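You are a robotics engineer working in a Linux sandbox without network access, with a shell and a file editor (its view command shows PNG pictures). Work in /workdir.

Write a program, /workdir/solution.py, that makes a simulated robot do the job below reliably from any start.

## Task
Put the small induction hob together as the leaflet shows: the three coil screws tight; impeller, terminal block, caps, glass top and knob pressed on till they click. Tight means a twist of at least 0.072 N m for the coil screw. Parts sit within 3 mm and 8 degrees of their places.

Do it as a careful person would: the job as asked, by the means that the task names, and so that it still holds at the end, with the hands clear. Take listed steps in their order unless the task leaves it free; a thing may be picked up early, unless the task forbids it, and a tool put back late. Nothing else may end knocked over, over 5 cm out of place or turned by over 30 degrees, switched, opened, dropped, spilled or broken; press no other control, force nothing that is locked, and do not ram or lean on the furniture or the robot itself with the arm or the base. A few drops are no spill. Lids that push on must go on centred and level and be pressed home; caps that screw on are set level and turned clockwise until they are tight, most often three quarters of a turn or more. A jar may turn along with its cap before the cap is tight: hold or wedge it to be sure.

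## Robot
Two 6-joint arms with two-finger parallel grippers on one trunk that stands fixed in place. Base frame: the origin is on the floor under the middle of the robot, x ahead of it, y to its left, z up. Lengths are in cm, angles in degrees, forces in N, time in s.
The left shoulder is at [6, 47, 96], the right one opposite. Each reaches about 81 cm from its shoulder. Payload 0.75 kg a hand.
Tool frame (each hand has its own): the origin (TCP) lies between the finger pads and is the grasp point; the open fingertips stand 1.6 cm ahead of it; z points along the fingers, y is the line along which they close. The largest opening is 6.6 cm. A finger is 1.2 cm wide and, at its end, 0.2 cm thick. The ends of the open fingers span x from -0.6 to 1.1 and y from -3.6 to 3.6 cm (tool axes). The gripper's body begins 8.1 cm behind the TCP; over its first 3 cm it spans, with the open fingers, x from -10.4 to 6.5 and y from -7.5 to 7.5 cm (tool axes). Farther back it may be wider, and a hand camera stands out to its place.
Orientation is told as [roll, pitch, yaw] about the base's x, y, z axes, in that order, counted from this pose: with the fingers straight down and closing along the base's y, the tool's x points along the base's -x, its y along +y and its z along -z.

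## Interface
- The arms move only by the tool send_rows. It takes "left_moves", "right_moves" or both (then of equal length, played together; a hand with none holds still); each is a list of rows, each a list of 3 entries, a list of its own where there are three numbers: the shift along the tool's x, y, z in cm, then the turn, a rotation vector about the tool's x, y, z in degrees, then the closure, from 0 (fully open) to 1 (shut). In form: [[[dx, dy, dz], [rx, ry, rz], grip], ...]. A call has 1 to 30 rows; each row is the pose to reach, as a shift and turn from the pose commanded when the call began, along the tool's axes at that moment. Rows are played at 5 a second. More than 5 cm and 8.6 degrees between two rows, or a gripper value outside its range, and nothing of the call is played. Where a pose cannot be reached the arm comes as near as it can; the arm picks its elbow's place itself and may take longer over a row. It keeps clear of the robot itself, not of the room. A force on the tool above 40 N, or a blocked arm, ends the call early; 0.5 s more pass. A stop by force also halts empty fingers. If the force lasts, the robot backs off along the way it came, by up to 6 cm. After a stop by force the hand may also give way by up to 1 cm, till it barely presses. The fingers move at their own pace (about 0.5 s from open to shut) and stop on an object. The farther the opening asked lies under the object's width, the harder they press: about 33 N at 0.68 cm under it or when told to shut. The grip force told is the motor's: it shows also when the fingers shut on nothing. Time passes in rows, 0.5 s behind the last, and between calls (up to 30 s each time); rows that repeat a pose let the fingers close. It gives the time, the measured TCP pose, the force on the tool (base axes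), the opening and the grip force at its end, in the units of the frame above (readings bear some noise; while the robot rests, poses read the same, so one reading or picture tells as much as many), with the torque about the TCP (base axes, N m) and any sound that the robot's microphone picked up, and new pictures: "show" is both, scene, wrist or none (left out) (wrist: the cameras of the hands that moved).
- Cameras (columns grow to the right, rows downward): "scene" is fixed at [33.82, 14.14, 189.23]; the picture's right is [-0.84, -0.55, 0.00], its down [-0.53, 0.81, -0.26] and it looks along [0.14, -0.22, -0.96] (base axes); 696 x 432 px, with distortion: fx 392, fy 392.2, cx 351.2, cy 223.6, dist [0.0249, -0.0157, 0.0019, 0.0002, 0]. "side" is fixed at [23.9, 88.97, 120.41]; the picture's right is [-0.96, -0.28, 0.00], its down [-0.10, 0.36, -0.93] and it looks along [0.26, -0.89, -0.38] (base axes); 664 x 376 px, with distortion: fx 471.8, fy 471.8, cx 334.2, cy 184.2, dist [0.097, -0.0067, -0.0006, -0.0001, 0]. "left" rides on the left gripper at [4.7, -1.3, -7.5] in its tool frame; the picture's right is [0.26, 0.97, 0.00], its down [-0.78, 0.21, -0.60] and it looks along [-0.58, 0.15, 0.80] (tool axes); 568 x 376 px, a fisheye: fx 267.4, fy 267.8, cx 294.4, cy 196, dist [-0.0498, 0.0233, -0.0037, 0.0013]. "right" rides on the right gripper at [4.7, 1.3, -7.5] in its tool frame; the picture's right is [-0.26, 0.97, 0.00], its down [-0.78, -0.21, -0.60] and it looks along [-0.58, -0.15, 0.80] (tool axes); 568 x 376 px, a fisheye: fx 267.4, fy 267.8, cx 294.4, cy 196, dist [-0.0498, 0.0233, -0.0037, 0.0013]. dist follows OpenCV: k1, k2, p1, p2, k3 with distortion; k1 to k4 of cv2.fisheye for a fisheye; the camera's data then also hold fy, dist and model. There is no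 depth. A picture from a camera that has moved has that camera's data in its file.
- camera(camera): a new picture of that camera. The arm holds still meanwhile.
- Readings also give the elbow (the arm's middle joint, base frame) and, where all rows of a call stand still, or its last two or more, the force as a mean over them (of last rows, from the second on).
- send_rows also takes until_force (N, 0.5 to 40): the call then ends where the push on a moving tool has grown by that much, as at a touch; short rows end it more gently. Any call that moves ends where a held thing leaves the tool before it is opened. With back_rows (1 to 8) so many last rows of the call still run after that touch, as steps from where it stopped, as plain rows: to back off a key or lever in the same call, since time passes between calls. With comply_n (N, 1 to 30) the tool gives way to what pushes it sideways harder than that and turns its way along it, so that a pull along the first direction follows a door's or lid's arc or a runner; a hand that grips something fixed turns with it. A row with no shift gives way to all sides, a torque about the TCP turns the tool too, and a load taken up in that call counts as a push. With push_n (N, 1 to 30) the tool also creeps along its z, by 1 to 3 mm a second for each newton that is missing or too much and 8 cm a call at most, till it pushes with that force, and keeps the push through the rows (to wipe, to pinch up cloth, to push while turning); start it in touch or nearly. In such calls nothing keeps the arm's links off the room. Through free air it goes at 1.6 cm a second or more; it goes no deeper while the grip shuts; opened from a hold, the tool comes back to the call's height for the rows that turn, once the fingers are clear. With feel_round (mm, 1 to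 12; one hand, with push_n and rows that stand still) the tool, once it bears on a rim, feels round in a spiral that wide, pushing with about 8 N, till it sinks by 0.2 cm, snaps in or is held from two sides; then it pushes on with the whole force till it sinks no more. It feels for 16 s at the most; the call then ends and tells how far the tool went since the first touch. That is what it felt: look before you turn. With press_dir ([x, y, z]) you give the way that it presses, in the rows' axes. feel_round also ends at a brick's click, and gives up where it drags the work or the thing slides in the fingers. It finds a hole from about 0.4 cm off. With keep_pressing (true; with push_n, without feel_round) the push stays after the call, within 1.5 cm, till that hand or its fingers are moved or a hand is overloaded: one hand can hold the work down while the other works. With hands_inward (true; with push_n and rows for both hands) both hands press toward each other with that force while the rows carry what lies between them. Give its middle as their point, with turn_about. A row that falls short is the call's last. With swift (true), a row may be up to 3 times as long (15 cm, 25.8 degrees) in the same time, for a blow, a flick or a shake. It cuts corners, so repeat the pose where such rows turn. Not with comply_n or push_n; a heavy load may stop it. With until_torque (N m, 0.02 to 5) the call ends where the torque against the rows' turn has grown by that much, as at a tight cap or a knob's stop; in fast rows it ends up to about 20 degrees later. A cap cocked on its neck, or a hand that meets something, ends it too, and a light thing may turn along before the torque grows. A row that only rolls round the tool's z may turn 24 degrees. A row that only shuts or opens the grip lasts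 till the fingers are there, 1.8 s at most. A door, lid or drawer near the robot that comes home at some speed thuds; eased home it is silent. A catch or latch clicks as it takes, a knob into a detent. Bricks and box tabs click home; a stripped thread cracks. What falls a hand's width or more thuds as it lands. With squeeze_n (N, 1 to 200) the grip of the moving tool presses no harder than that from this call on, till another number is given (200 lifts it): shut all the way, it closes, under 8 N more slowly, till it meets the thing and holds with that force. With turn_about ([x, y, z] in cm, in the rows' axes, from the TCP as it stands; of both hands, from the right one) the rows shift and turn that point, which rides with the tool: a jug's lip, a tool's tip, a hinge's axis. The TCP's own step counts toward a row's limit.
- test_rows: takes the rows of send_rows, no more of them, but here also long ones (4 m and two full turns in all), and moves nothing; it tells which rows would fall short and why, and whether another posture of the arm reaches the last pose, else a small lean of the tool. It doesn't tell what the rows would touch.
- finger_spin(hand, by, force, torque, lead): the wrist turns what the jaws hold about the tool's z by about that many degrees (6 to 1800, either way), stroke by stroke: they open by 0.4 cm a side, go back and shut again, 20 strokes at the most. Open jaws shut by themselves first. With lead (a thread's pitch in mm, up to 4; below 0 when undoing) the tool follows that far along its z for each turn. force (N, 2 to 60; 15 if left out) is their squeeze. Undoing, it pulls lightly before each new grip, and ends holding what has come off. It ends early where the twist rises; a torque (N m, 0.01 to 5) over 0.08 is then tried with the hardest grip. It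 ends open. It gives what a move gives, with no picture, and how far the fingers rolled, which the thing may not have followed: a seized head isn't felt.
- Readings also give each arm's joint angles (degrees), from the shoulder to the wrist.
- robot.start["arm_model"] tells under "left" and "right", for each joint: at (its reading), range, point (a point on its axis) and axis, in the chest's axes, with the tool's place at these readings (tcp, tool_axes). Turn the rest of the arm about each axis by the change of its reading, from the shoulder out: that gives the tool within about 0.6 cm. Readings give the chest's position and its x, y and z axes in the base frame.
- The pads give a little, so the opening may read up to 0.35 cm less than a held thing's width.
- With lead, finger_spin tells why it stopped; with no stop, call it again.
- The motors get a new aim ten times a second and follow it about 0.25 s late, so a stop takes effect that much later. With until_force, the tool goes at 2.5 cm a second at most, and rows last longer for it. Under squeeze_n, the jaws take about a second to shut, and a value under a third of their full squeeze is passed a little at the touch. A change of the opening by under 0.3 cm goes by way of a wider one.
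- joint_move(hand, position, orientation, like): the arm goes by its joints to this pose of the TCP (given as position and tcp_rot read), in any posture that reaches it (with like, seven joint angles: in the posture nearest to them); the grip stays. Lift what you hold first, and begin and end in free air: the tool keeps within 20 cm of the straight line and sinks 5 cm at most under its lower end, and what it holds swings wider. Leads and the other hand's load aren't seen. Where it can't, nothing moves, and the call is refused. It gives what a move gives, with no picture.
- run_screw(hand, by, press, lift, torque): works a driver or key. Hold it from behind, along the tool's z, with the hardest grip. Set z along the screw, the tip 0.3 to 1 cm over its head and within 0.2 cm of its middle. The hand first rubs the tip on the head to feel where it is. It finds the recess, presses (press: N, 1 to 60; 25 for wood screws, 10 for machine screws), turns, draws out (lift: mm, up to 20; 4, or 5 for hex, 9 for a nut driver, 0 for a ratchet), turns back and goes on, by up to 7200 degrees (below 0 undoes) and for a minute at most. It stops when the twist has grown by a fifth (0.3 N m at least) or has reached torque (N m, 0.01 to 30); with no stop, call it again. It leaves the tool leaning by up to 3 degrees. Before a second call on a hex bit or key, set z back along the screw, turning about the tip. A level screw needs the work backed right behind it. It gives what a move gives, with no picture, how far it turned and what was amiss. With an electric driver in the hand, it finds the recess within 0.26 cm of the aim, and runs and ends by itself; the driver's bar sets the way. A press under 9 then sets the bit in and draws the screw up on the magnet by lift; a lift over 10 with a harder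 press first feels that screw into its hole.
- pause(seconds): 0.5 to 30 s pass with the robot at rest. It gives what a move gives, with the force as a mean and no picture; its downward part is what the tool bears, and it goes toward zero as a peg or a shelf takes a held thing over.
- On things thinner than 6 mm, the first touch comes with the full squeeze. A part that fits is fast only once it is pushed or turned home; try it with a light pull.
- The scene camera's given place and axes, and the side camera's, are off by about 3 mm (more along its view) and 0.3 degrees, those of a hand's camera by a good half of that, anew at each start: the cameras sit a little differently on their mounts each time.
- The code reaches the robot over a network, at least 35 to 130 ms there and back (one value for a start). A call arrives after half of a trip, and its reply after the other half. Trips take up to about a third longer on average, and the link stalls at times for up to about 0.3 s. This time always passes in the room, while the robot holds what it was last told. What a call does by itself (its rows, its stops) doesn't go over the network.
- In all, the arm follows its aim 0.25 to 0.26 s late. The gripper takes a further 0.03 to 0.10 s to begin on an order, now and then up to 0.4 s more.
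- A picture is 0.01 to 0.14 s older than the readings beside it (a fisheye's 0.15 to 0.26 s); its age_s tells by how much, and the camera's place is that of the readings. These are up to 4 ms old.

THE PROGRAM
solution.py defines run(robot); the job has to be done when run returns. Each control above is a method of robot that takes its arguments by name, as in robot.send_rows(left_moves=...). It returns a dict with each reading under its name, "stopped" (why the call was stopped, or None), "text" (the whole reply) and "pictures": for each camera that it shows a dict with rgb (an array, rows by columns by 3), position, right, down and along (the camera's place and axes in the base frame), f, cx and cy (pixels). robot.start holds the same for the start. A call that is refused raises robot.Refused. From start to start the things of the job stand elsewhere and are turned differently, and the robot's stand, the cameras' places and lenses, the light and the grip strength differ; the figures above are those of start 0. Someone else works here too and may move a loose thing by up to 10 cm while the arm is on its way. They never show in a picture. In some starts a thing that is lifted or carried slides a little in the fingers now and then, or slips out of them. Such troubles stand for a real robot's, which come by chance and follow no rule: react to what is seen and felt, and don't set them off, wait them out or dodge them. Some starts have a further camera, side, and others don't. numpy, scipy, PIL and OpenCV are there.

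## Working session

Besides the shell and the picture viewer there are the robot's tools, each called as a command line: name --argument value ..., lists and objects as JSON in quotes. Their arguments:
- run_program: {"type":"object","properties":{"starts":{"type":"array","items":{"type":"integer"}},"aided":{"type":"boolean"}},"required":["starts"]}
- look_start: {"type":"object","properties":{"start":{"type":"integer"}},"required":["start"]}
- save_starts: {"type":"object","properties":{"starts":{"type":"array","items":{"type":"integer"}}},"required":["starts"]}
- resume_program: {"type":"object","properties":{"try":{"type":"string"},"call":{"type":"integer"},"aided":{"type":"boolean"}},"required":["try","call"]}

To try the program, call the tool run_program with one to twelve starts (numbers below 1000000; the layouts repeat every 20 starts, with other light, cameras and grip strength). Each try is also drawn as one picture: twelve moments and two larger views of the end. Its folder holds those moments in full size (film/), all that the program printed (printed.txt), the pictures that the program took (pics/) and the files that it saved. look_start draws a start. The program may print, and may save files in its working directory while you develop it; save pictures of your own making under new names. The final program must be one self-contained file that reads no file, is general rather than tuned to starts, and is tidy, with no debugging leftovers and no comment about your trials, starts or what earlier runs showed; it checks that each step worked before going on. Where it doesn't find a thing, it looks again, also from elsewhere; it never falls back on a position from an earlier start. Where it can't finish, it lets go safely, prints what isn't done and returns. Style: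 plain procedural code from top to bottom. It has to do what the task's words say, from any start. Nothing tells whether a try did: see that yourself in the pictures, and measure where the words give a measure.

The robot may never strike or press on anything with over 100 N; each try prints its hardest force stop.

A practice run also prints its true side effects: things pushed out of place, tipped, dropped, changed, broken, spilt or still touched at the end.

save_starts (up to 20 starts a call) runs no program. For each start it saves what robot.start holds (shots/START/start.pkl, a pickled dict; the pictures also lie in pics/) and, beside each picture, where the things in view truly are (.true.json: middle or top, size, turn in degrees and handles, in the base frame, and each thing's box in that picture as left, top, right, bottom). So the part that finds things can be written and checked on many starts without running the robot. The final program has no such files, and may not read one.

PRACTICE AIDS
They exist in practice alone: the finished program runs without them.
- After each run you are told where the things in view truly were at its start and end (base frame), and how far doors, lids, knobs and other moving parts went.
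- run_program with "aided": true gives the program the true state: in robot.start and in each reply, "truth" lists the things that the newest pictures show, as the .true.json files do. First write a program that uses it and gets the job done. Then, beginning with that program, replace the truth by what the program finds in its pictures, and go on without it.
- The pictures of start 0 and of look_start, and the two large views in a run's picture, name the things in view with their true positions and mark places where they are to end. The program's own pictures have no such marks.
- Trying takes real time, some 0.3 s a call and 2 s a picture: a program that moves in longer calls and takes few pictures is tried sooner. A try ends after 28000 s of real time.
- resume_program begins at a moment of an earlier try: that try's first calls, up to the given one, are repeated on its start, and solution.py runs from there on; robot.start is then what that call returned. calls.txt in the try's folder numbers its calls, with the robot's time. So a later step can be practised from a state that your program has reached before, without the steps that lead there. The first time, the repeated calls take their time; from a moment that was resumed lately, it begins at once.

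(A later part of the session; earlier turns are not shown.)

```bash
cd /workdir && cat src/a_math.py src/b_solids.py src/b2_kit.py
```

```text
import itertools
from collections import namedtuple
from types import SimpleNamespace

import cv2
import numpy as np
from scipy.optimize import least_squares
from scipy.spatial.distance import cdist
from scipy.spatial.transform import Rotation

# ----------------------------------------------------------------------------
# Poses (4 x 4 matrices; centimetres and degrees throughout)
# ----------------------------------------------------------------------------

inv = np.linalg.inv
norm = np.linalg.norm


def shift(x=0.0, y=0.0, z=0.0):
    pose = np.eye(4)
    pose[:3, 3] = x, y, z
    return pose


def turn(x=0.0, y=0.0, z=0.0):
    """Rotation by a rotation vector."""
    pose = np.eye(4)
    pose[:3, :3] = cv2.Rodrigues(np.radians([x, y, z]))[0]
    return pose


def nudge(six):
    """Pose from a shift and a rotation vector."""
    pose = turn(*six[3:])
    pose[:3, 3] = six[:3]
    return pose


def six_of(pose):
    """Shift and rotation vector of a pose."""
    return np.r_[pose[:3, 3], Rotation.from_matrix(pose[:3, :3]).as_rotvec(degrees=True)]


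def carry(pose, points):
    return np.asarray(points, float) @ pose[:3, :3].T + pose[:3, 3]


def wrap(angle, period=360.0):
    return (angle + period / 2) % period - period / 2


def bearing(vector):
    return np.degrees(np.arctan2(vector[1], vector[0]))


def yaw_of(pose):
    return np.degrees(np.arctan2(pose[1, 0] - pose[0, 1], pose[0, 0] + pose[1, 1]))


def tilt_of(pose):
    return np.degrees(np.arccos(np.clip(pose[2, 2], -1, 1)))


def polar(radius, angle):
    return radius * np.array([np.cos(np.radians(angle)), np.sin(np.radians(angle))])


# ----------------------------------------------------------------------------
# Shapes: upright prisms with rounded corners
# ----------------------------------------------------------------------------

# use: which edges show (t top, b bottom, s sides) and whether it hides what is behind it (o)
Solid = namedtuple("Solid", "x y hx hy corner z0 z1 yaw use")


def block(x, y, hx, hy, z0, z1, use="tbso", corner=0.0, yaw=0.0):
    return Solid(x, y, hx, hy, corner, z0, z1, yaw, use)


def drum(x, y, radius, z0, z1, use="tbso"):
    return Solid(x, y, radius, radius, radius, z0, z1, 0.0, use)


def circle(x, y, radius, z):
    return drum(x, y, radius, z, z, "t")


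def spacing(solid):
    return min(max((solid.hx + solid.hy) / 18, 0.07), 0.6)


OUTLINES = {}


def outline(solid):
    """Points round a solid's plan, in order, and their outward normals."""
    if solid not in OUTLINES:
        step = spacing(solid)
        points, normals = [], []
        for side in range(4):
            out, along = polar(1, 90 * side), polar(1, 90 * side + 90)
            depth, half = (solid.hy, solid.hx) if side % 2 else (solid.hx, solid.hy)
            flat = half - solid.corner
            count = int(round(2 * flat / step))
            for i in range(count):
                points.append(out * depth + along * flat * ((2 * i + 1) / count - 1))
                normals.append(out)
            count = int(round(solid.corner * np.pi / 2 / step))
            for i in range(count):
                normals.append(polar(1, 90 * (side + (i + 0.5) / count)))
                points.append(out * (depth - solid.corner) + along * flat + normals[-1] * solid.corner)
        spin = turn(z=solid.yaw)[:2, :2]
        OUTLINES[solid] = np.array(points) @ spin.T + (solid.x, solid.y), np.array(normals) @ spin.T
    return OUTLINES[solid]


def edges_of(shape, eye):
    """Edges that face the eye, as rows of a point and the stretch of edge round it."""
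    rows = []
    for solid in shape:
        if solid.use == "o":
            continue
        points, normals = outline(solid)
        facing = ((eye[:2] - points) * normals).sum(1) > 0
        along = normals[:, ::-1] * (-1, 1) * spacing(solid)
        for letter, z, whole in (("t", solid.z1, eye[2] > solid.z1), ("b", solid.z0, eye[2] < solid.z0)):
            if letter in solid.use:
                rows.append(np.insert(np.c_[points, along], [2, 4], [z, 0], axis=1)[facing | whole])
        if "s" in solid.use:
            heights = np.arange(solid.z0 + 0.07, solid.z1 - 0.03, 0.1)
            rows.append(np.reshape([[x, y, z, 0, 0, 0.1] for x, y in flanks(solid, eye) for z in heights], (-1, 6)))
    return np.vstack(rows)


def flanks(solid, eye):
    """The two places where the line of sight grazes a solid's plan."""
    spin = turn(z=solid.yaw)[:2, :2]
    local = (eye[:2] - (solid.x, solid.y)) @ spin
    inner = np.array([solid.hx, solid.hy]) - solid.corner
    if norm(np.maximum(abs(local) - inner, 0)) < solid.corner + 0.2:
        return []
    centres = inner * np.array([[1, 1], [1, -1], [-1, 1], [-1, -1]])
    middle = bearing(-local)
    angles = wrap(bearing((centres - local).T) - middle)
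    spread = np.degrees(np.arcsin(solid.corner / norm(centres - local, axis=1)))
    places = []
    for sign in (1, -1):
        i = np.argmax(sign * angles + spread)
        places.append(centres[i] + polar(solid.corner, middle + angles[i] + sign * (spread[i] + 90)))
    return np.array(places) @ spin.T + (solid.x, solid.y)


def hidden_by(shape, points, eye, grow):
    """Which of the points the shape, grown by a margin, hides from the eye."""
    hidden = np.zeros(len(points), bool)
    for solid in shape:
        if "o" not in solid.use:
            continue
        to_solid = turn(z=-solid.yaw) @ shift(-solid.x, -solid.y, -(solid.z0 + solid.z1) / 2)
        start = carry(to_solid, points)
        way = carry(to_solid, eye) - start + 1e-9
        half = np.maximum(np.array([solid.hx, solid.hy, (solid.z1 - solid.z0) / 2]) + grow, 0.01)
        if solid.corner < solid.hx:
            half[:2] -= 0.3 * solid.corner
        a, b = (-half - start) / way, (half - start) / way
        enter, leave = np.minimum(a, b).max(1), np.maximum(a, b).min(1)
        if solid.corner == solid.hx == solid.hy:
            length = (way[:, :2] ** 2).sum(1)
            middle = -(start[:, :2] * way[:, :2]).sum(1) / length
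            chord = np.sqrt(np.maximum(middle ** 2 - ((start[:, :2] ** 2).sum(1) - half[0] ** 2) / length, 0))
            enter, leave = np.maximum(enter, middle - chord), np.minimum(leave, middle + chord)
        hidden |= np.maximum(enter, 0) < np.minimum(leave, 1)
    return hidden


def distance_to(shape, points):
    """Distance of points from a shape, below zero inside it."""
    nearest = np.full(points.shape[:-1], np.inf)
    for solid in shape:
        if "o" in solid.use:
            local = carry(turn(z=-solid.yaw) @ shift(-solid.x, -solid.y, -(solid.z0 + solid.z1) / 2), points)
            x, y, z = np.moveaxis(abs(local), -1, 0)
            plan = corner_distance(x - solid.hx + solid.corner, y - solid.hy + solid.corner) - solid.corner
            nearest = np.minimum(nearest, corner_distance(plan, z - (solid.z1 - solid.z0) / 2))
    return nearest


def corner_distance(a, b):
    return np.hypot(np.maximum(a, 0), np.maximum(b, 0)) + np.minimum(np.maximum(a, b), 0)


# ----------------------------------------------------------------------------
# The kit: each shape stands on its own origin, the way it sits in the hob
# ----------------------------------------------------------------------------

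COIL_MIDDLE = np.array([2.27, 0.0])
COIL_ANGLES = (0, 120, 240)
COIL_POSTS = [COIL_MIDDLE + polar(8, angle) for angle in COIL_ANGLES]
MODULE_PEGS = [(7.8, -1.9), (2.2, 9.5)]
STRIP_PEGS = [(-12, 7.7), (-12, -7.7)]
WALL = SimpleNamespace(x=14.25, y=11.8, top=4.7, bottom=0.85, floor=1.18)

BOARD = [block(0, 0, 19, 45, -1.2, 0, "to")]
BASE = [
    block(0, 0, 14.4, 11.95, WALL.bottom, WALL.top, "tb", 1.2),
    block(0, 0, 14.1, 11.65, WALL.top, WALL.top, "t", 0.9),
    block(0, 0, 14.1, 11.65, WALL.bottom, WALL.floor, "to", 0.9),
    *[block(side * WALL.x, 0, 0.15, 11.3, WALL.bottom, WALL.top, "o") for side in (1, -1)],
    *[block(0, side * WALL.y, 13.8, 0.15, WALL.bottom, WALL.top, "o") for side in (1, -1)],
    *[circle(9, -7.5, radius, WALL.floor) for radius in (1.5, 1.78, 2.13, 2.41, 2.78, 3.05)],
    *[drum(*post, 0.65, WALL.floor, 3.58) for post in COIL_POSTS],
    *[circle(*post, 0.22, 3.58) for post in COIL_POSTS],
    *[block(*(post + polar(0.92, angle + side)), 0.52, 0.12, 3.4, 4.2, "to", yaw=angle)
      for post, angle in zip(COIL_POSTS, COIL_ANGLES) for side in (90, -90)],
    *[block(2.3, -7.5 + side * 2.9, 0.52, 0.47, WALL.floor, 2.35) for side in (1, -1)],
    *[drum(x, y, 0.2, 1.2, 1.9, "so") for x, y in ((12, -4.5), (6, -10.5), (11.85, 8.1), (11.85, 5.9))],
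    *[drum(x, y, 0.61, WALL.floor, 1.42, "to") for x, y in MODULE_PEGS],
    *[drum(10 - x, y, 0.5, WALL.floor, 1.42, "to") for x, y in MODULE_PEGS],
    *[drum(x, y, 0.6, WALL.floor, 3.9) for x, y in STRIP_PEGS],
    block(-12, 0, 0.6, 5.5, WALL.floor, 3.9),
]
GLASS = [
    block(0, 0, 14.4, 12, 0.6, 2.5, "tbo", 1.2),
    *[block(0.7, side * 12.8, 2.5, 0.75, 1.2, 2.25, "to", 0.3) for side in (1, -1)],
    circle(*COIL_MIDDLE, 7.2, 2.5), circle(*COIL_MIDDLE, 6.95, 2.5), circle(-12, 5.6, 0.9, 2.5), circle(-12, 3, 0.92, 2.5),
    circle(-12, -4.8, 0.41, 2.5), block(-12, -0.6, 0.93, 1.68, 2.5, 2.5, "t"),
]
TERMINAL = [block(0, 0, 0.8, 1.8, 0, 1.2), block(0, 0, 0.7, 0.48, 1.2, 1.65),
            circle(0, 1.1, 0.24, 1.2), circle(0, -1.1, 0.24, 1.2)]
FAN_FRAME = [
    block(0, 0, 3.5, 3.5, 0, 0.3, "tbo", 0.4), drum(0, 0, 1.1, 0.3, 0.75), drum(0, 0, 3.3, 0.3, 1.7, "ts"),
    circle(0, 0, 3.03, 1.7), drum(0, 0, 0.2, 0.75, 1.6, "o"),
    *[block(*polar(3.16, angle), 0.14, 0.85, 0.3, 1.7, "o", yaw=angle) for angle in range(0, 360, 30)],
]
BAFFLE = [block(0, 0, 0.17, 3, 0.8, 2.3, "tso"), block(0, 0, 0.17, 3, 0, 0.8, "o")]
IMPELLER = [drum(0, 0, 1.2, 0.85, 1.35, "to"), drum(0, 0, 2.8, 0.1, 0.85, "o")]
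STRIP = [
    block(0, 0, 1.6, 8.5, 0, 0.12, "to"), block(0, -0.6, 0.7, 1.45, 0.12, 1.4), block(0, -4.8, 0.69, 0.7, 0.12, 0.7),
    drum(0, -4.8, 0.27, 0.7, 3.8, "tso"), drum(0, 5.7, 0.3, 0.12, 0.9, "so"), drum(0, 3.05, 0.3, 0.12, 0.9, "so"),
    circle(0, 7.7, 0.24, 0.12), circle(0, -7.7, 0.24, 0.12),
]
MODULE = [
    block(0, 0, 3.6, 6.5, 0, 0.12, "to"), block(-0.53, -1.2, 2.15, 1.7, 0.12, 1.87),
    block(-1.43, -5, 1.6, 0.7, 0.12, 1.7), block(2.38, 4.4, 0.6, 1.4, 0.12, 1.55), drum(-0.43, 3, 1.28, 0.12, 1.0, "o"),
    circle(2.8, -5.7, 0.24, 0.12), circle(-2.8, 5.7, 0.24, 0.12),
]
CAP = [drum(0, 0, 0.58, 0, 1.2)]
SPRING = [drum(0, 0, 0.55, 0, 1.7), circle(0, 0, 0.4, 1.7)]
COIL = [
    drum(0, 0, 6.7, 0, 0.5, "tbo"), circle(0, 0, 2.3, 0.5), drum(0, 0, 1.5, 0.5, 1.2, "to"), circle(0, 0, 0.85, 1.2),
    *[block(*polar(7.7, angle), 1.2, 0.68, 0, 0.4, "tbo", yaw=angle) for angle in COIL_ANGLES],
    *[circle(*polar(8, angle), 0.24, 0.4) for angle in COIL_ANGLES],
    *[block(*polar(4.5, angle), 2.3, 0.28, 0.5, 0.84, "to", yaw=angle) for angle in range(0, 360, 60)],
]
SCREW = [drum(0, 0, 0.44, 0.8, 1.25), drum(0, 0, 0.2, 0, 0.8, "o")]
HOLDER = [drum(0, 0, 0.8, 0, 1.5), circle(0, 0, 0.43, 1.5)]
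SENSOR = [drum(0, 0, 0.79, 1.05, 1.35), drum(0, 0, 0.35, 0, 1.05, "o")]
KNOB = [drum(0, 0, 1.47, 0, 1.4)]
```

```bash
cd /workdir && cat src/c_arm.py src/d_vision.py
```

```text
# ----------------------------------------------------------------------------
# Arms: kinematics, errors of the readings, and moves through the joints' friction
# ----------------------------------------------------------------------------

UPPER_ARM = (5.955, 0.0, 30.0)
FOREARM = 30.0
HAND = 19.97
REACH = 59.2
DOWN = np.diag([-1.0, 1.0, -1.0, 1.0])
FINGERTIP = np.array([0.32, 0.0, 1.58])

# Lead of the command over the reading, for a joint that turns back and one that turns on,
# and its growth as the arm stretches out.
LEAD = np.array([[-0.2, -1.45, -0.85, -0.2, -0.2, -0.3], [0.2, -0.1, 0.1, 0.2, 0.15, 0.3]])
LEAD_GROWTH = np.array([[0, -0.95, -0.35, 0, 0, 0], [0, -0.2, 0.15, 0, 0, 0]])

arms = {}
link = SimpleNamespace(robot=None, time=0.0, heard=[])


class Setback(Exception):
    """A step did not come off."""


def forward(arm, q):
    elbow = shift(*arm.shoulder) @ turn(z=q[0]) @ turn(y=q[1]) @ shift(*UPPER_ARM) @ turn(y=q[2])
    return elbow @ shift(z=FOREARM) @ turn(z=q[3]) @ turn(y=q[4]) @ turn(z=q[5]) @ shift(z=HAND)


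def wrist_of(arm, pose):
    """The wrist's place, counted from the shoulder."""
    return pose[:3, 3] - HAND * pose[:3, 2] - arm.shoulder


def joints_for(arm, pose):
    wrist, upper = wrist_of(arm, pose), norm(UPPER_ARM)
    crank = bearing(UPPER_ARM[::-2])
    cosine = (wrist @ wrist - upper ** 2 - FOREARM ** 2) / (2 * upper * FOREARM)
    bend = np.degrees(np.arccos(np.clip(cosine, -1, 1)))
    waist = bearing(wrist)
    pitch = bearing((wrist[2], norm(wrist[:2]))) - bearing(polar(FOREARM, bend) + (upper, 0))
    hand = (turn(z=waist) @ turn(y=pitch + bend)).T @ pose
    return np.array([waist, pitch - crank, bend + crank, bearing(hand[:, 2]), tilt_of(hand),
                     bearing((-hand[2, 0], hand[2, 1]))])


def joint_errors(q, errors):
    """True less read joint angles: fixed offsets, and the give of shoulder and elbow."""
    upper, fore = np.sin(np.radians([q[1] + 11, q[1] + q[2]]))
    return errors[:6] + (0, errors[6] * (2 * upper + fore) / 2.3, errors[7] * fore, 0, 0, 0)


def true_pose(arm, q, errors):
    return shift(*errors[8:11]) @ forward(arm, q + joint_errors(q, errors))


def reading_for(arm, pose):
    """The joint readings at which the tool truly has this pose."""
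    q = joints_for(arm, shift(*-arm.errors[8:11]) @ pose)
    return q - joint_errors(q, arm.errors)


def can_reach(arm, pose):
    return 20 < norm(wrist_of(arm, pose)) < REACH and (abs(reading_for(arm, pose)[3:] - (0, 65, 0)) < (80, 55, 170)).all()


def pose_read(reply, hand):
    pose = shift(*reply[hand + "_position"])
    pose[:3, :3] = Rotation.from_euler("xyz", reply[hand + "_tcp_rot"], degrees=True).as_matrix()
    return pose @ DOWN


def take_readings(reply):
    link.time = reply["time"]
    for hand, arm in arms.items():
        arm.q = joints_for(arm, pose_read(reply, hand))
        arm.pose = true_pose(arm, arm.q, arm.errors)
        arm.gap = reply[hand + "_finger_gap"]
        arm.grip_force = reply[hand + "_gripper_force"]
        arm.force = np.array(reply.get(hand + "_mean force", reply[hand + "_ft_force"]))


def connect(robot):
    link.robot = robot
    for hand in ("left", "right"):
        shoulder = np.round(robot.start["chest position"], 1) + robot.start["arm_model"][hand]["point"][1]
        arms[hand] = SimpleNamespace(name=hand, shoulder=shoulder, errors=np.zeros(17), grip=0.0, held=None,
                                     command=None, lead_fix=np.zeros((2, 6)),
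                                     mount=inv(pose_read(robot.start, hand)) @ given_pose(robot.start["pictures"][hand]))
    take_readings(robot.start)


def lead_to(arm, q):
    """The joint command that brings the arm to these readings against its friction."""
    arm.edge = np.clip(arm.edge + (q - arm.aim) / 0.06, 0, 1)
    arm.aim = q
    stretch = (norm(wrist_of(arm, forward(arm, q))[:2]) - 35) / 20
    back, on = LEAD + stretch * LEAD_GROWTH + arm.lead_fix
    return q + back + (on - back) * arm.edge


def regain(arm):
    """Make the commanded pose known again, as it is not at first and after a stop."""
    if arm.command is None:
        arm.aim, arm.edge = arm.q, np.full(6, 0.5)
        command = forward(arm, lead_to(arm, arm.q))
        angles = Rotation.from_matrix((command @ DOWN)[:3, :3]).as_euler("xyz", degrees=True)
        take_readings(link.robot.joint_move(hand=arm.name, position=command[:3, 3].tolist(), orientation=angles.tolist()))
        arm.command = command


def aimed(arm):
    """The true pose that the arm was last sent to."""
    regain(arm)
    return true_pose(arm, arm.aim, arm.errors)


def follow(paths, **options):
    """Play lists of true poses, about one row each, with one hand or both; gives the last reply."""
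    moving = [arms[hand] for hand in paths]
    for arm in moving:
        regain(arm)
    rows = [[arm.command for arm in moving]]
    for poses in zip(*paths.values()):
        last = rows[-1]
        steps = np.array([six_of(inv(start) @ forward(arm, lead_to(arm, reading_for(arm, pose))))
                          for arm, start, pose in zip(moving, last, poses)])
        count = int((norm(steps.reshape(-1, 2, 3), axis=2) / (4.7, 8.3)).max()) + 1
        rows += [[start @ nudge(step * (i + 1) / count) for start, step in zip(last, steps)] for i in range(count)]
    for chunk in np.array_split(rows[1:], np.ceil((len(rows) - 1) / 24)):
        moves = {}
        for arm, poses in zip(moving, chunk.swapaxes(0, 1)):
            steps = [six_of(inv(arm.command) @ pose).round(2) for pose in poses]
            moves[arm.name + "_moves"] = [[step[:3].tolist(), step[3:].tolist(), arm.grip] for step in steps]
            arm.command = arm.command @ nudge(steps[-1])
        reply = link.robot.send_rows(**moves, **options)
        take_readings(reply)
        if reply["stopped"] or "out of reach" in reply["text"]:
            for arm in moving:
                arm.command = None
            raise Setback(reply["stopped"] or "out of reach")
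    return reply


def easing(length):
    """Shares of a way that is so many full rows long, with ever shorter rows at its end."""
    left, step = [0.0], 0.08
    while left[-1] + 1.2 * step < length:
        left.append(left[-1] + step)
        step = min(2.3 * step, 1)
    return 1 - np.array(left[::-1]) / max(length, 1e-6)


def way_to(arm, pose, step=3.0):
    """Poses along which the wrist goes straight and its roll stays clear of the stops."""
    ends = []
    for end in (aimed(arm), pose):
        wrist = wrist_of(arm, end)
        lean = polar(tilt_of(end @ DOWN), bearing(end[:, 2]) - 90)
        yaw = yaw_of(turn(*-lean) @ end @ DOWN)
        ends.append(np.r_[wrist, lean, bearing(wrist) + wrap(yaw - bearing(wrist))])
    change = ends[1] - ends[0]
    shares = easing(max(norm((pose - aimed(arm))[:3, 3]) / step, norm(change[3:]) / 7.5))
    return [shift(*(arm.shoulder + v[:3])) @ turn(*v[3:5]) @ turn(z=v[5]) @ DOWN @ shift(z=HAND)
            for v in ends[0] + shares[:, None] * change]


def go(arm, pose, step=3.0, **options):
    return follow({arm.name: way_to(arm, pose, step)}, **options)


def stay(arm, rows=1, **options):
    return follow({arm.name: [aimed(arm)] * rows}, **options)


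def miss(arm, pose):
    """How far the fingertips are from where this pose has them."""
    return carry(arm.pose, FINGERTIP) - carry(pose, FINGERTIP)


def learn_lead(arm):
    """After a move through free air: correct the lead by what the joints fell short."""
    short = np.clip(arm.aim - arm.q, -0.8, 0.8)
    arm.lead_fix = np.clip(0.97 * arm.lead_fix + short * (0.2 + 0.4 * np.array([1 - arm.edge, arm.edge])), -1.5, 1.5)
    arm.aim = arm.q


def settle(arm, pose, tolerance=0.06, step=1.5):
    """Go to a pose in free air and correct till the readings agree."""
    go(arm, pose, step)
    for attempt in range(10):
        if norm(miss(arm, pose) * (1, 1, 0.6)) < tolerance * (1 + attempt / 8):
            break
        learn_lead(arm)
        go(arm, pose)


def set_gap(arm, gap, force=200):
    arm.grip = float(np.clip(1 - gap / 6.58, 0, 1))
    stay(arm, 2, squeeze_n=force)


def hand_at(tip, yaw, lean=0.0):
    """Tool pose with the fingertips at a point, its camera facing along yaw, leaning that way."""
    return shift(*tip) @ turn(z=yaw) @ turn(y=-lean) @ DOWN @ shift(*-FINGERTIP)


# ----------------------------------------------------------------------------
# Pictures: cameras, edges, and fitting shapes to them
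# ----------------------------------------------------------------------------

# Sections of a finger in the tool's frame: z, least and most x, least and most y beyond the opening.
FINGER = np.array([[1.58, -0.2, 0.85, 0, 0.25], [-3.0, -1.12, 1.95, 0, 1.96], [-4.0, -1.4, 2.3, -0.1, 2.5],
                   [-4.5, -1.6, 3.1, -0.2, 3.2], [-5.5, -1.9, 3.7, -0.4, 3.6]])

# How far each error of an arm may lie off: joints, give, the arm's stand, the camera's place and turn.
ERROR_SPREAD = np.array([0.3, 0.3, 0.3, 3, 0.5, 3, 0.3, 0.3] + [0.1] * 3 + [0.17] * 3 + [0.2] * 3)


def finger_sections(gap, heights):
    """Corner points of both fingers, by side, height and corner."""
    bounds = [np.interp(-heights, -FINGER[:, 0], column) for column in FINGER.T[1:]]
    corners = np.array([[x, gap / 2 + y, heights] for x in bounds[:2] for y in bounds[2:]]).transpose(2, 0, 1)
    return np.array([corners, corners * (1, -1, 1)])


def given_pose(picture):
    pose = shift(*picture["position"])
    pose[:3, :3] = Rotation.from_matrix(np.transpose([picture[key] for key in ("right", "down", "along")])).as_matrix()
    return pose


def place_view(view):
    """Set a hand camera's pose by its arm's readings and errors."""
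    errors = view.arm.errors
    view.tool.pose = true_pose(view.arm, view.q, errors)
    view.pose = view.tool.pose @ shift(*errors[11:14]) @ view.arm.mount @ turn(*errors[14:])


def project(view, points):
    lens, k = view.lens, view.lens["dist"]
    x, y, z = np.moveaxis(carry(inv(view.pose), points), -1, 0)
    if lens["model"] == "fisheye":
        radius = np.hypot(x, y) + 1e-9
        angle = np.arctan2(radius, z)
        scale = angle * np.polyval([*k[::-1], 1], angle * angle) / radius
        u, v = x * scale, y * scale
    else:
        x, y = x / z, y / z
        square = x * x + y * y
        scale = np.polyval([k[4], k[1], k[0], 1], np.minimum(square, 2))
        u = x * scale + 2 * k[2] * x * y + k[3] * (square + 2 * x * x)
        v = y * scale + 2 * k[3] * x * y + k[2] * (square + 2 * y * y)
    return np.stack([lens["f"] * u + lens["cx"], lens["fy"] * v + lens["cy"]], -1)


def sample(image, pixels, method=cv2.INTER_LINEAR):
    return cv2.remap(image, pixels.astype(np.float32), None, method)


def mask_view(view):
    """Mark the pixels that show neither the picture's rim nor the fingers."""
    rows, columns = np.indices(view.image.shape[:2])
    free = np.ones(rows.shape, np.uint8)
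    if view.arm:
        free[np.hypot(columns - view.lens["cx"], rows - view.lens["cy"]) > 1.02 * view.lens["f"]] = 0
        for finger in project(view, carry(view.tool.pose, finger_sections(view.gap + 0.2, np.linspace(1.8, -8, 21)))):
            for pair in zip(finger, finger[1:]):
                cv2.fillConvexPoly(free, cv2.convexHull(np.vstack(pair).round().astype(np.int32)), 0)
    view.free = cv2.erode(free, np.ones((5, 5)), borderValue=0).astype(np.float32)


def view_of(picture, arm=None):
    image = cv2.GaussianBlur(np.asarray(picture["rgb"], np.float32) / 128, (0, 0), 0.6)
    view = SimpleNamespace(lens=picture, image=image, arm=arm, pose=given_pose(picture),
                           slopes=[cv2.Scharr(image, -1, 1, 0) / 32, cv2.Scharr(image, -1, 0, 1) / 32])
    if arm:
        view.q, view.gap, view.tool = arm.q, arm.gap, SimpleNamespace()
        place_view(view)
    mask_view(view)
    return view


def look(arm=None):
    """A new picture from a hand's camera or, with no arm, from the scene camera."""
    if arm:
        return view_of(stay(arm, show="wrist")["pictures"][arm.name], arm)
    return view_of(link.robot.camera(camera="scene")["pictures"]["scene"])


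def sighting(view, thing, others=()):
    """A view, a thing, and those of its edges that the view should show."""
    eye = carry(inv(thing.pose), view.pose[:3, 3])
    edges = edges_of(thing.shape, eye)
    edges = edges[sample(view.free, project(view, carry(thing.pose, edges[None, :, :3])))[0] > 0.9]
    edges = edges[~hidden_by(thing.shape, edges[:, :3], eye, -0.03)]
    for other in others:
        if other is not thing:
            to_other = inv(other.pose) @ thing.pose
            edges = edges[~hidden_by(other.shape, carry(to_other, edges[:, :3]), carry(to_other, eye), -0.03)]
    return view, thing, edges


def finger_sighting(view):
    """The edges of the open fingers, which tell how the camera sits on the hand."""
    edges = []
    for side in (1, -1):
        inner = view.gap / 2 + 0.105
        for start, end, count in (((0.845, inner + 0.03, 1.895), (1.91, inner + 1.86, -3), 25),
                                  ((-0.205, inner, 1.895), (-1.12, inner, -3), 25),
                                  ((0, inner, 1.895), (0.845, inner, 1.895), 7)):
            start, end = np.array([start, end]) * (1, side, 1)
            edges += [[*(start + share * (end - start)), *(end - start) / count] for share in np.linspace(0.04, 0.8, count)]
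    return view, view.tool, np.array(edges)


def edge_offsets(view, thing, edges, width):
    """For each edge point: pixels moved per nudge of the thing, pixels to the picture's edge, support, weight."""
    points = edges[:, :3]
    pixels = project(view, carry(thing.pose, points[:, None] + 1e-3 * np.eye(4, 3)))
    per_shift = (pixels[:, :3] - pixels[:, 3:]) * 1e3
    along = np.einsum("nij,ni->nj", per_shift, edges[:, 3:])
    length = norm(along, axis=1) + 1e-9
    across = along[:, ::-1] * (1, -1) / length[:, None]
    per_shift = np.einsum("nij,nj->ni", per_shift, across)
    steps = np.arange(-round(2.5 * width + 1), round(2.5 * width + 1) + 0.1, 0.5)
    line = pixels[:, 3:] + steps[:, None] * across[:, None]
    by_column, by_row = (sample(slope, line, cv2.INTER_CUBIC) for slope in view.slopes)
    a, b = across.T[:, :, None, None]
    strength = ((by_column * a + by_row * b) ** 2).sum(-1)
    clean = np.maximum(strength - 3 * ((by_row * a - by_column * b) ** 2).sum(-1), 0)
    if thing is not getattr(view, "tool", None):
        clean *= sample(view.free, line)
    before, here, after, clean = strength[:, :-2], strength[:, 1:-1], strength[:, 2:], clean[:, 1:-1]
    peak = (here > before) & (here >= after)
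    place = steps[1:-1] + peak * 0.25 * (before - after) / np.minimum(before + after - 2 * here, -1e-12)
    share = peak * clean / (clean + 0.025 ** 2) * np.exp(-0.5 * (place / width) ** 2)
    support = np.minimum(share.sum(1), 1)
    share *= np.sqrt(clean)
    offset = (share * place).sum(1) / (share.sum(1) + 1e-12)
    return np.c_[per_shift, np.radians(np.cross(points, per_shift))], offset, support, np.minimum(length / 4, 1)


def support_of(sightings):
    """The share of the expected edges that the pictures do show."""
    found = expected = 0.0
    for view, thing, edges in sightings:
        if len(edges):
            _, _, support, weight = edge_offsets(view, thing, edges, 1.2)
            found, expected = found + support @ weight, expected + weight.sum()
    return found / (expected + 1)


def adjust(sightings, arrange, spread, widths, start=0.0):
    """Find the numbers, each near zero by its spread, for which arrange() lays the edges onto the pictures."""
    sightings = [entry for entry in sightings if len(entry[2])]
    stiffness = np.asarray(spread, float) ** -2
    numbers = start + 0 * stiffness
    trials = []
    for change in 1e-4 * np.eye(len(numbers) + 1, len(numbers)):
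        arrange(numbers + change)
        trials.append([inv(view.pose) @ thing.pose for view, thing, _ in sightings])
    trials = np.reshape(trials, (len(trials), -1, 4, 4))
    nudges = 1e4 * (inv(trials[-1]) @ trials[:-1])[..., [0, 1, 2, 2, 0, 1], [3, 3, 3, 1, 2, 0]]
    nudges[..., 3:] = np.degrees(nudges[..., 3:])
    for width in widths:
        normal, pull = np.diag(stiffness), -numbers * stiffness
        for i, entry in enumerate(sightings):
            per_nudge, offset, support, weight = edge_offsets(*entry, width)
            per_number = per_nudge @ nudges[:, i].T
            weight = weight * support / (support + 0.3) / (0.5 + width) ** 2
            normal += per_number.T @ (per_number * weight[:, None])
            pull += per_number.T @ (offset * weight)
        numbers += np.linalg.solve(normal, pull)
        arrange(numbers)
    return numbers


def refit(thing, views, spread, others=(), widths=(3, 2.5, 2, 1.5, 1.2, 1, 1)):
    """Correct a thing's pose by the pictures; gives the support for it."""
    start = thing.pose

    def arrange(numbers):
        thing.pose = start @ nudge(numbers)

    sightings = [sighting(view, thing, others) for view in views]
    adjust(sightings, arrange, spread, widths)
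    return support_of(sightings)


def grid_of(corner, counts, cell):
    """Points of a level grid."""
    return np.dstack([*np.indices(counts), np.zeros(counts)]) * cell + corner


def plan_view(views, grid, z):
    """What the views show at a level: edges (their doubled direction, as two numbers) and colour."""
    points = grid + (0, 0, z)
    total, weights = 0.0, 1e-3
    for view in views:
        pixels = project(view, points)
        distance = norm(points - view.pose[:3, 3], axis=-1)
        weight = (sample(view.free, pixels) * ((view.pose[2, 3] - z) / distance) ** 4).astype(np.float32)[..., None]
        colour = sample(view.image, pixels)
        smooth = cv2.GaussianBlur(colour, (0, 0), 0.7)
        edge = ((cv2.Scharr(smooth, -1, 0, 1) + 1j * cv2.Scharr(smooth, -1, 1, 0)) ** 2).sum(-1) / 32 ** 2
        edge /= abs(edge) + 0.08 ** 2
        total, weights = total + weight * np.dstack([edge.real, edge.imag, colour]), weights + weight
    return total / weights


def match(shape, views, middle, reach, yaws, cell):
    """Score a level shape by its top edges at every cell within reach of the middle, for each yaw."""
    above = np.array([0.0, 0.0, 1e3])
    edges = edges_of([solid._replace(use=solid.use.replace("s", "")) for solid in shape], above)
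    edges = edges[~hidden_by(shape, edges[:, :3], above, -0.03)]
    lengths = np.cumsum(norm(edges[:, 3:], axis=1))
    edges = edges[np.searchsorted(lengths, np.arange(0, lengths[-1], max(cell, lengths[-1] / 250)))]
    rim = int(norm(edges[:, :2], axis=1).max() / cell) + 2
    nx, ny = (np.ones(2) * reach / cell).astype(int)
    half = np.array([nx, ny]) + rim
    grid = grid_of((*(middle[:2] - half * cell), 0), 2 * half + 1, cell)
    levels = (edges[:, 2] / cell).round().astype(int)
    plans = {level: plan_view(views, grid, middle[2] + level * cell).transpose(2, 0, 1).copy() for level in set(levels)}
    scores = np.zeros((len(yaws), 2 * nx + 1, 2 * ny + 1), np.float32)
    for score, yaw in zip(scores, yaws):
        corners = (carry(turn(z=yaw), edges[:, :3])[:, :2] / cell).round().astype(int) + rim
        for (i, j), level, (a, b) in zip(corners, levels, polar(-1, 2 * (bearing(edges[:, 3:].T) + yaw)).T.tolist()):
            window = plans[level][:, i:i + 2 * nx + 1, j:j + 2 * ny + 1]
            score += a * window[0] + b * window[1]
    return scores / len(edges), grid[rim:-rim, rim:-rim] + (0, 0, middle[2])


def best_match(shape, views, middle, reach, yaws, cell):
    scores, places = match(shape, views, middle, reach, yaws, cell)
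    k, i, j = np.unravel_index(scores.argmax(), scores.shape)
    return scores[k, i, j], shift(*places[i, j]) @ turn(z=yaws[k])
```

```bash
cd /workdir && cat src/e_survey.py dev/lib.py dev/x3.py; echo ------; cat /tmp/t.py; echo -----; cat /tmp/t3.py; echo ----; cat /tmp/t4.py; echo ----; cat dev/shapefit.py; tail -30 solution.py
```

```text
# ----------------------------------------------------------------------------
# Finding things
# ----------------------------------------------------------------------------

bench = SimpleNamespace(board=None, base=None, glass=None, parts=[])


def thing_at(shape, pose):
    return SimpleNamespace(shape=shape, pose=pose)


def level():
    return bench.board.pose[2, 3]


def rest_pose(arm):
    return hand_at(arm.shoulder + (27, 0, 2), 0)


def find_board(view):
    """The board as the scene camera shows it; the size of the coil's disc tells its height."""
    middle = (arms["left"].shoulder + arms["right"].shoulder) / 2 + (48, 0, 0)
    discs = [best_match(COIL[:1], [view], middle - (0, 0, drop), (30, 60), [0], 0.4) for drop in np.arange(3, 40, 1.5)]
    middle[2] = max(discs, key=lambda disc: disc[0])[1][2, 3] - 1
    rough = best_match(BOARD, [view], middle, 25, np.arange(-90, 90), 0.7)[1]
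    boards = [best_match(BOARD, [view], rough[:3, 3] + (0, 0, rise), 4, yaw_of(rough) + np.arange(-2, 2.2, 0.5), 0.35)
              for rise in np.arange(-4, 4.1, 0.5)]
    return thing_at(BOARD, max(boards, key=lambda board: board[0])[1])


def viewpoints(arm):
    """Poses from which a hand's camera covers its half of the board, from the outer end inward."""
    side = np.sign(arm.shoulder[1])
    poses = []
    for number, (x, y) in enumerate(((-9, 38), (9, 36), (8, 21), (-9, 24), (-10, 8), (4, 4))):
        way = carry(bench.board.pose, (x, side * y, 0)) - arm.shoulder
        yaw = bearing(way) + side * (18, -18)[number % 2]
        tip = way[:2] - polar(6, yaw)
        lean = np.clip((norm(tip) - 48) * 1.5, -10, 14)
        tip = arm.shoulder[:2] + polar(min(norm(tip), 60), bearing(tip))
        poses.append(hand_at((*tip, level() + (17 if number == 0 else 11)), yaw, lean))
    return poses


def features_of(view):
    """Distinct spots in a picture laid flat on the board: their places there, rays and descriptions."""
    cell = 0.13
    corner = (*(view.pose[:2, 3] + 15 * view.pose[:2, 2] - 32), level())
    grid = grid_of(corner, (500, 500), cell)
    pixels = project(view, grid)
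    usable = (sample(view.free, pixels) > 0.9) & (norm(grid - view.pose[:3, 3], axis=-1) < 42)
    grey = np.sqrt(sample(view.image, pixels, cv2.INTER_CUBIC).mean(-1).clip(0, 2)) * 180
    spots, descriptions = cv2.SIFT_create(1500, contrastThreshold=0.006).detectAndCompute(
        grey.astype(np.uint8), cv2.erode(usable.astype(np.uint8), np.ones((9, 9))))
    places = np.array([(spot.pt[1], spot.pt[0], 0) for spot in spots]) * cell + corner
    return places, carry(inv(view.pose), places), descriptions


def align_arms(views):
    """Fit the arms' errors so that the rays to each spot that two pictures share meet; gives the spots."""
    features = [features_of(view) for view in views]
    numbers, rays = [], []
    for (i, first), (j, second) in itertools.combinations(enumerate(features), 2):
        near = (cdist(first[0], second[0]) < 8).astype(np.uint8)
        for best, *rest in filter(None, cv2.BFMatcher().knnMatch(first[2], second[2], 2, near)):
            if rest and best.distance < min(0.7 * rest[0].distance, 220):
                numbers.append((i, j))
                rays.append((first[1][best.queryIdx], second[1][best.trainIdx]))
    numbers, rays = np.transpose(numbers), np.swapaxes(rays, 0, 1)

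    def crossings():
        poses = np.array([view.pose for view in views])[numbers]
        (a, b), (u, v) = poses[..., :3, 3], np.einsum("knij,knj->kni", poses[..., :3, :3], rays)
        normal = np.cross(u, v)
        size = norm(normal, axis=1)
        return ((b - a) * normal).sum(1) / size, a + u * ((np.cross(b - a, v) * normal).sum(1) / size ** 2)[:, None]

    def misfit(errors, weights):
        set_errors(errors, views)
        return np.r_[crossings()[0] * weights, errors / np.tile(ERROR_SPREAD, 2)]

    errors = np.r_[arms["left"].errors, arms["right"].errors]
    for scale in (2, 1, 0.5, 0.3, 0.15, 0.1, 0.06, 0.06):
        weights = 1 / np.hypot(scale, crossings()[0])
        errors = least_squares(misfit, errors, args=(weights ** 2 * scale,), method="lm", ftol=1e-2).x
        set_errors(errors, views)
    gaps, spots = crossings()
    heights = spots[abs(gaps) < 0.08, 2]
    votes = (abs(heights - heights[:, None]) < 0.2).sum(1) * np.exp(-0.5 * (heights - level()) ** 2)
    bench.board.pose[2, 3] = heights[votes.argmax()]


def set_errors(numbers, views):
    for arm, errors in zip(arms.values(), numbers[:34].reshape(2, 17)):
        arm.errors = errors.copy()
    for view in views:
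        place_view(view)


def calibrate(views, things, widths):
    """Fit both arms' errors, the board's height and the things' places to all the pictures at once."""
    starts = [thing.pose for thing in things]

    def arrange(numbers):
        set_errors(numbers, views)
        for thing, start, (x, y, yaw) in zip(things, starts, numbers[35:].reshape(-1, 3)):
            thing.pose = start @ shift(x, y, numbers[34]) @ turn(z=yaw)

    numbers = np.r_[arms["left"].errors, arms["right"].errors, np.zeros(1 + 3 * len(things))]
    arrange(numbers)
    for view in views:
        mask_view(view)
    sightings = [sighting(view, thing, things) for view in views for thing in things] + [finger_sighting(view) for view in views]
    adjust(sightings, arrange, np.r_[ERROR_SPREAD, ERROR_SPREAD, np.ones(len(numbers) - 34)], widths, numbers)
    return support_of(sightings)


# loads the program's sources for offline work
import sys,glob,pickle,time
sys.path.insert(0,'/workdir/dev')
from plot import save,plot
for _f in sorted(glob.glob('/workdir/src/*.py'),key=lambda f:f.replace('b_','b1')): exec(compile(open(_f).read(),_f,'exec'))
np.set_printoptions(suppress=True,linewidth=200,precision=2)
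def bgr(v,gain=1.4): return (255*(np.asarray(v.lens['rgb'])[...,::-1]/255)**(1/gain)).astype(np.uint8)
def overlay(v,ss,scale=2,mask=True):
    im=cv2.resize(bgr(v),None,fx=scale,fy=scale,interpolation=cv2.INTER_CUBIC)
    if mask: cv2.drawContours(im,[c*scale for c in cv2.findContours(v.free.astype(np.uint8),cv2.RETR_LIST,1)[0]],-1,(255,255,0),1)
    for s in ss:
        if len(s[2]):
            sup=edge_offsets(*s,1.2)[2]
            for u,k in zip(project(v,carry(s[1].pose,s[2][:,:3])),sup): cv2.circle(im,tuple(((u+.5)*scale-.5).round().astype(int)),1,(0,255,0) if k>.4 else (255,0,255),-1)
    return im[::-1,::-1].copy() if v.arm else im
def load(run):
    L=pickle.load(open(glob.glob(f'/workdir/runs/{run}')[0]+'/log.pkl','rb'))
    connect(SimpleNamespace(start=L[0]));return L
def view_at(L,i):
    d=L[i];take_readings(d);c=list(d['pictures'])[0];return view_of(d['pictures'][c],arms.get(c))
TRUE=[('board',BOARD,55.6,-1.5,0),('base',BASE,58.8,-1.5,0),('glass',GLASS,58.8,27.5,0),('coil',COIL,64.3,-25.5,1),('module',MODULE,49.8,-23.5,1),('strip',STRIP,39.8,-1.5,1),('fan',FAN_FRAME,69.8,-41.5,0),('impeller',IMPELLER,60.3,-41.5,0),('terminal',TERMINAL,46.8,-34,0),('baffle',BAFFLE,46.8,-41.5,0),('holder',HOLDER,52.8,-43.5,0),('sensor',SENSOR,40.8,-32.5,.1),('knob',KNOB,40.8,-39,0)]+[('spring',SPRING,52.8,y,0) for y in(-34.5,-39)]+[('screw',SCREW,40.8,y,0) for y in(-17.5,-21.5,-25.5)]+[('cap',CAP,39.8,y,0) for y in(15,19.4,23.8,28.2)]
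def true_things(): return [SimpleNamespace(name=n,shape=s,pose=shift(x,y,75.2+z)) for n,s,x,y,z in TRUE]
import pickle,time
np.set_printoptions(suppress=True,linewidth=200,precision=2)
LOG=[];TAG=['']
class Spy:
    def __init__(s,r): s.r=r;s.start=r.start;s.Refused=r.Refused;s.last=r.start;s.note('start',{},r.start)
    def note(s,n,kw,r):
        if 'time' in r: s.last=r
        d={k:v for k,v in {**s.last,**r}.items() if k!='pictures'};d['pictures']={c:dict(p) for c,p in (r.get('pictures') or {}).items()};d['tag']=TAG[0];d['call']=n;d['kw']={k:v for k,v in kw.items() if 'moves' not in k}
        d['aim']={h:a.aim.copy() for h,a in arms.items() if hasattr(a,'aim')};LOG.append(d)
        x=' | '.join(l for l in r['text'].split('\n') if not any(l.startswith(k) for k in ('time','left_','right_','chest','left joints allow','right joints allow')))
        if x and n not in('camera','start'): print('  [%d] %s'%(len(LOG)-1,x[:300]))
        return r
    def __getattr__(s,n): return lambda **kw:s.note(n,kw,getattr(s.r,n)(**kw))
def say(a,t=''): print(len(LOG)-1,t,'t',link.time,'tip',carry(a.pose,FINGERTIP),'miss',miss(a,aimed(a)),'F',a.force,'gap',a.gap,a.grip_force)
def run(robot):
    connect(Spy(robot))
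    try:
        for a in arms.values(): go(a,rest_pose(a))
        bench.board=find_board(look())
        for a in arms.values():
            for p in viewpoints(a): go(a,p);look(a)
            go(a,rest_pose(a))
        print(six_of(bench.board.pose),link.time)
    finally: pickle.dump(LOG,open('log.pkl','wb'))
------
exec(open('/workdir/dev/lib.py').read())
for st in sys.argv[1:]:
    L=load('016_start'+st);V=[view_at(L,i) for i,d in enumerate(L) if i and d['pictures']];t=time.time()
    bench.board=find_board(V[0]);V=V[1:]
    align_arms(V)
    c=bench.board.pose[:3,3]
    so,bench.board.pose=best_match(BOARD,V,c,2.5,yaw_of(bench.board.pose)+np.arange(-1.5,1.6,.5),.3)
    sg,G=best_match(GLASS,V,c,(15,40),np.arange(0,360,3),.4)
    sb,B=best_match(BASE,V,c,(15,40),np.arange(0,360,3),.4)
    sc,C=best_match(COIL,V,c+(0,0,1),(20,45),np.arange(-60,60,4),.3)
    print(st,c,round(so,2),round(sg,2),G[:2,3],round(yaw_of(G)),round(sb,2),B[:2,3],round(yaw_of(B)),round(sc,2),C[:2,3],round(yaw_of(C)))
    T=[bench.board,thing_at(BASE,B),thing_at(GLASS,G),thing_at(COIL,C)]
    s1=calibrate(V,T,(5,5,4,4,3,3,2,2,1.5,1.5,1,1,1));s1=calibrate(V,T,(2,2,1.5,1.5,1,1,1))
    print('   ',round(s1,2),*[six_of(x.pose)[[0,1,2,5]] for x in T],round(time.time()-t,1))
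    for a in arms.values(): print('   ',a.errors)
    pickle.dump(({h:a.errors for h,a in arms.items()},[x.pose for x in T]),open(f'/tmp/cal{st}.pkl','wb'))
save([cv2.resize(overlay(v,[sighting(v,x,T) for x in T]+[finger_sighting(v)]),None,fx=.8,fy=.8,interpolation=cv2.INTER_AREA) for v in (V[2],V[5],V[8],V[10])],2)
-----
exec(open('/workdir/dev/lib.py').read())
for st in sys.argv[1:]:
    L=load('016_start'+st);V=[view_at(L,i) for i,d in enumerate(L) if i and d['pictures']][1:];T=true_things();bench.board=thing_at(BOARD,T[0].pose.copy())
    align_arms(V)
    sp=np.array([1,1,1,3,2,3,.5,.5]+[.5]*3+[.17]*3+[.25]*3);n=np.r_[arms['left'].errors,arms['right'].errors]
    for w in((12,12,10,10,8,8,6,6,5,5,4,4),(4,3,3,2,2,1.5,1.5,1,1,1)):
        for v in V: mask_view(v)
        S=[sighting(v,t,T[:3]) for v in V for t in T]+[finger_sighting(v) for v in V]
        n=adjust(S,lambda n:set_errors(n,V),np.r_[sp,sp],w,n)
    print(st,round(support_of(S),2))
    for a in arms.values(): print('   ',a.errors)
    D=[]
    for v in V:
        p0=v.pose
        def ar(n): v.pose=shift(*p0[:3,3])@nudge(n)@shift(*-p0[:3,3])@p0
        D.append(adjust([sighting(v,t,T[:3]) for t in T],ar,[1]*6,(5,4,3,3,2,2,1.5,1,1,1)))
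    print('    rms',np.sqrt(np.mean(np.square(D[:6]),0)),np.sqrt(np.mean(np.square(D[6:]),0)))
    pickle.dump((n,[v.pose for v in V]),open(f'/tmp/true{st}.pkl','wb'))
save([cv2.resize(overlay(v,[sighting(v,x,T) for x in T]),None,fx=.8,fy=.8,interpolation=cv2.INTER_AREA) for v in (V[3],V[5],V[6],V[10])],2)
----
exec(open('/workdir/dev/lib.py').read());exec(open('/workdir/dev/shapefit.py').read())
SC=[];T=true_things();ST='0 2 10 18 33 1'.split()
for st in ST:
    L=load('016_start'+st);V=[view_at(L,i) for i,d in enumerate(L) if i and d['pictures']][1:];n,P=pickle.load(open(f'/tmp/true{st}.pkl','rb'));set_errors(n,V)
    for v,p in zip(V,P): mask_view(v);v.pose=p;SC.append((v,T))
shapefit(SC,{t.name:t.shape for t in T},free=('board','base','glass','knob'),widths=(3,2.5,2,2,1.5,1.5,1.2,1,1,1))
pickle.dump([(ST[i//12],v.arm.name,v.q,v.pose,v.arm.mount) for i,(v,_) in enumerate(SC)],open('/tmp/poses.pkl','wb'))
----
# joint fit of camera poses and solids' sizes. scenes: list of (view, things); kinds: name -> shape list (changed in place)
def tagged(view,thing,others):
    eye=carry(inv(thing.pose),view.pose[:3,3]);R=[]
    for i,so in enumerate(thing.shape):
        for k,l in enumerate('tbs'):
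            if l in so.use:
                e=edges_of([so._replace(use=l)],eye);R.append(np.c_[e,np.full(len(e),3*i+k)])
    E=np.vstack(R);W=carry(thing.pose,E[:,:3])
    E=E[(sample(view.free,project(view,W[None]))[0]>.9)&(norm(W-view.pose[:3,3],axis=1)<42)];E=E[~hidden_by(thing.shape,E[:,:3],eye,-.03)]
    for o in others:
        if o is not thing: T=inv(o.pose)@thing.pose;E=E[~hidden_by(o.shape,carry(T,E[:,:3]),carry(T,eye),-.03)]
    return E
def shapefit(scenes,kinds,widths=(2.5,2,1.5,1.5,1.2,1,1,1),free=(),stiff=100.,show=None):
    off={};n=6*len(scenes)
    for k,s in kinds.items(): off[k]=n;n+=6*len(s)
    for w in widths:
        H=np.zeros((n,n));b=np.zeros(n);cnt={k:np.zeros((3*len(s),2)) for k,s in kinds.items()}
        for vi,(v,T) in enumerate(scenes):
            for t in T:
                E=tagged(v,t,[o for o in T if len(o.shape)>6])
                if not len(E): continue
                J,r,sup,wt=edge_offsets(v,t,E[:,:6],w);idx=E[:,6].astype(int);np.add.at(cnt[t.name],idx,np.c_[sup*wt,wt])
                Jw=J[:,:3]@t.pose[:3,:3].T;A=np.zeros((len(E),6+6*len(t.shape)))
                A[:,:6]=-np.c_[Jw,np.radians(np.cross(carry(t.pose,E[:,:3])-v.pose[:3,3],Jw))]
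                for i,so in enumerate(t.shape):
                    k=idx//3==i;sp=turn(z=so.yaw)[:2,:2];loc=(E[k,:2]-(so.x,so.y))@sp/(so.hx,so.hy);Jl=J[k,:2]@sp*loc
                    if so.hx==so.hy: Jl=np.c_[Jl.sum(1),0*Jl[:,0]]
                    A[k,6+6*i:12+6*i]=np.c_[J[k,:2],Jl,J[k,2]*(idx[k]%3==1),J[k,2]*(idx[k]%3==0)]
                ww=wt*sup/(sup+.3)/(.5+w)**2;c=np.r_[6*vi+np.arange(6),off[t.name]+np.arange(6*len(t.shape))]
                H[np.ix_(c,c)]+=A.T@(A*ww[:,None]);b[c]+=A.T@(ww*r)
        pr=np.r_[np.full(6*len(scenes),1.),np.full(n-6*len(scenes),stiff)]
        for k,s in kinds.items():
            for i,so in enumerate(s):
                if so.x==so.y==0 and k not in free: pr[off[k]+6*i:off[k]+6*i+2]=1e9
                if so.z0==0: pr[off[k]+6*i+4]=1e9
                if so.z1==0: pr[off[k]+6*i+5]=1e9
        d=np.linalg.solve(H+np.diag(pr),b)
        for vi,(v,T) in enumerate(scenes): p=v.pose[:3,3].copy();v.pose=shift(*p)@nudge(d[6*vi:6*vi+6])@shift(*-p)@v.pose
        for k,s in kinds.items():
            for i,so in enumerate(s):
                e=d[off[k]+6*i:off[k]+6*i+6].round(4);hx=max(.03,so.hx+e[2]);hy=hx if so.hx==so.hy else max(.03,so.hy+e[3]);z1=so.z1+e[5]
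                s[i]=so._replace(x=so.x+e[0],y=so.y+e[1],hx=hx,hy=hy,corner=hx if so.corner==so.hx else so.corner,z0=z1 if so.z0==so.z1 else so.z0+e[4],z1=z1)
    for k,s in kinds.items():
        if show and k not in show: continue
        print(k)
        for i,so in enumerate(s):
            if so.use!='o': print(f'  {i} {so.x:.2f} {so.y:.2f} h {so.hx:.2f}'+(f' {so.hy:.2f}' if so.hx!=so.hy else '')+' z'+(f' {so.z0:.2f}' if 'b' in so.use else '')+f' {so.z1:.2f}',' '.join(f'{l}{100*c[0]/c[1]:.0f}' for l,c in zip('tbs',cnt[k][3*i:3*i+3]) if c[1]))
        mask_view(view)
    sightings = [sighting(view, thing, things) for view in views for thing in things] + [finger_sighting(view) for view in views]
    adjust(sightings, arrange, np.r_[ERROR_SPREAD, ERROR_SPREAD, np.ones(len(numbers) - 34)], widths, numbers)
    return support_of(sightings)


import pickle,time
np.set_printoptions(suppress=True,linewidth=200,precision=2)
LOG=[];TAG=['']
class Spy:
    def __init__(s,r): s.r=r;s.start=r.start;s.Refused=r.Refused;s.last=r.start;s.note('start',{},r.start)
    def note(s,n,kw,r):
        if 'time' in r: s.last=r
        d={k:v for k,v in {**s.last,**r}.items() if k!='pictures'};d['pictures']={c:dict(p) for c,p in (r.get('pictures') or {}).items()};d['tag']=TAG[0];d['call']=n;d['kw']={k:v for k,v in kw.items() if 'moves' not in k}
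        d['aim']={h:a.aim.copy() for h,a in arms.items() if hasattr(a,'aim')};LOG.append(d)
        x=' | '.join(l for l in r['text'].split('\n') if not any(l.startswith(k) for k in ('time','left_','right_','chest','left joints allow','right joints allow')))
        if x and n not in('camera','start'): print('  [%d] %s'%(len(LOG)-1,x[:300]))
        return r
    def __getattr__(s,n): return lambda **kw:s.note(n,kw,getattr(s.r,n)(**kw))
def say(a,t=''): print(len(LOG)-1,t,'t',link.time,'tip',carry(a.pose,FINGERTIP),'miss',miss(a,aimed(a)),'F',a.force,'gap',a.gap,a.grip_force)
def run(robot):
    connect(Spy(robot))
    try:
        for a in arms.values(): go(a,rest_pose(a))
        bench.board=find_board(look())
        for a in arms.values():
            for p in viewpoints(a): go(a,p);look(a)
            go(a,rest_pose(a))
        print(six_of(bench.board.pose),link.time)
    finally: pickle.dump(LOG,open('log.pkl','wb'))
```

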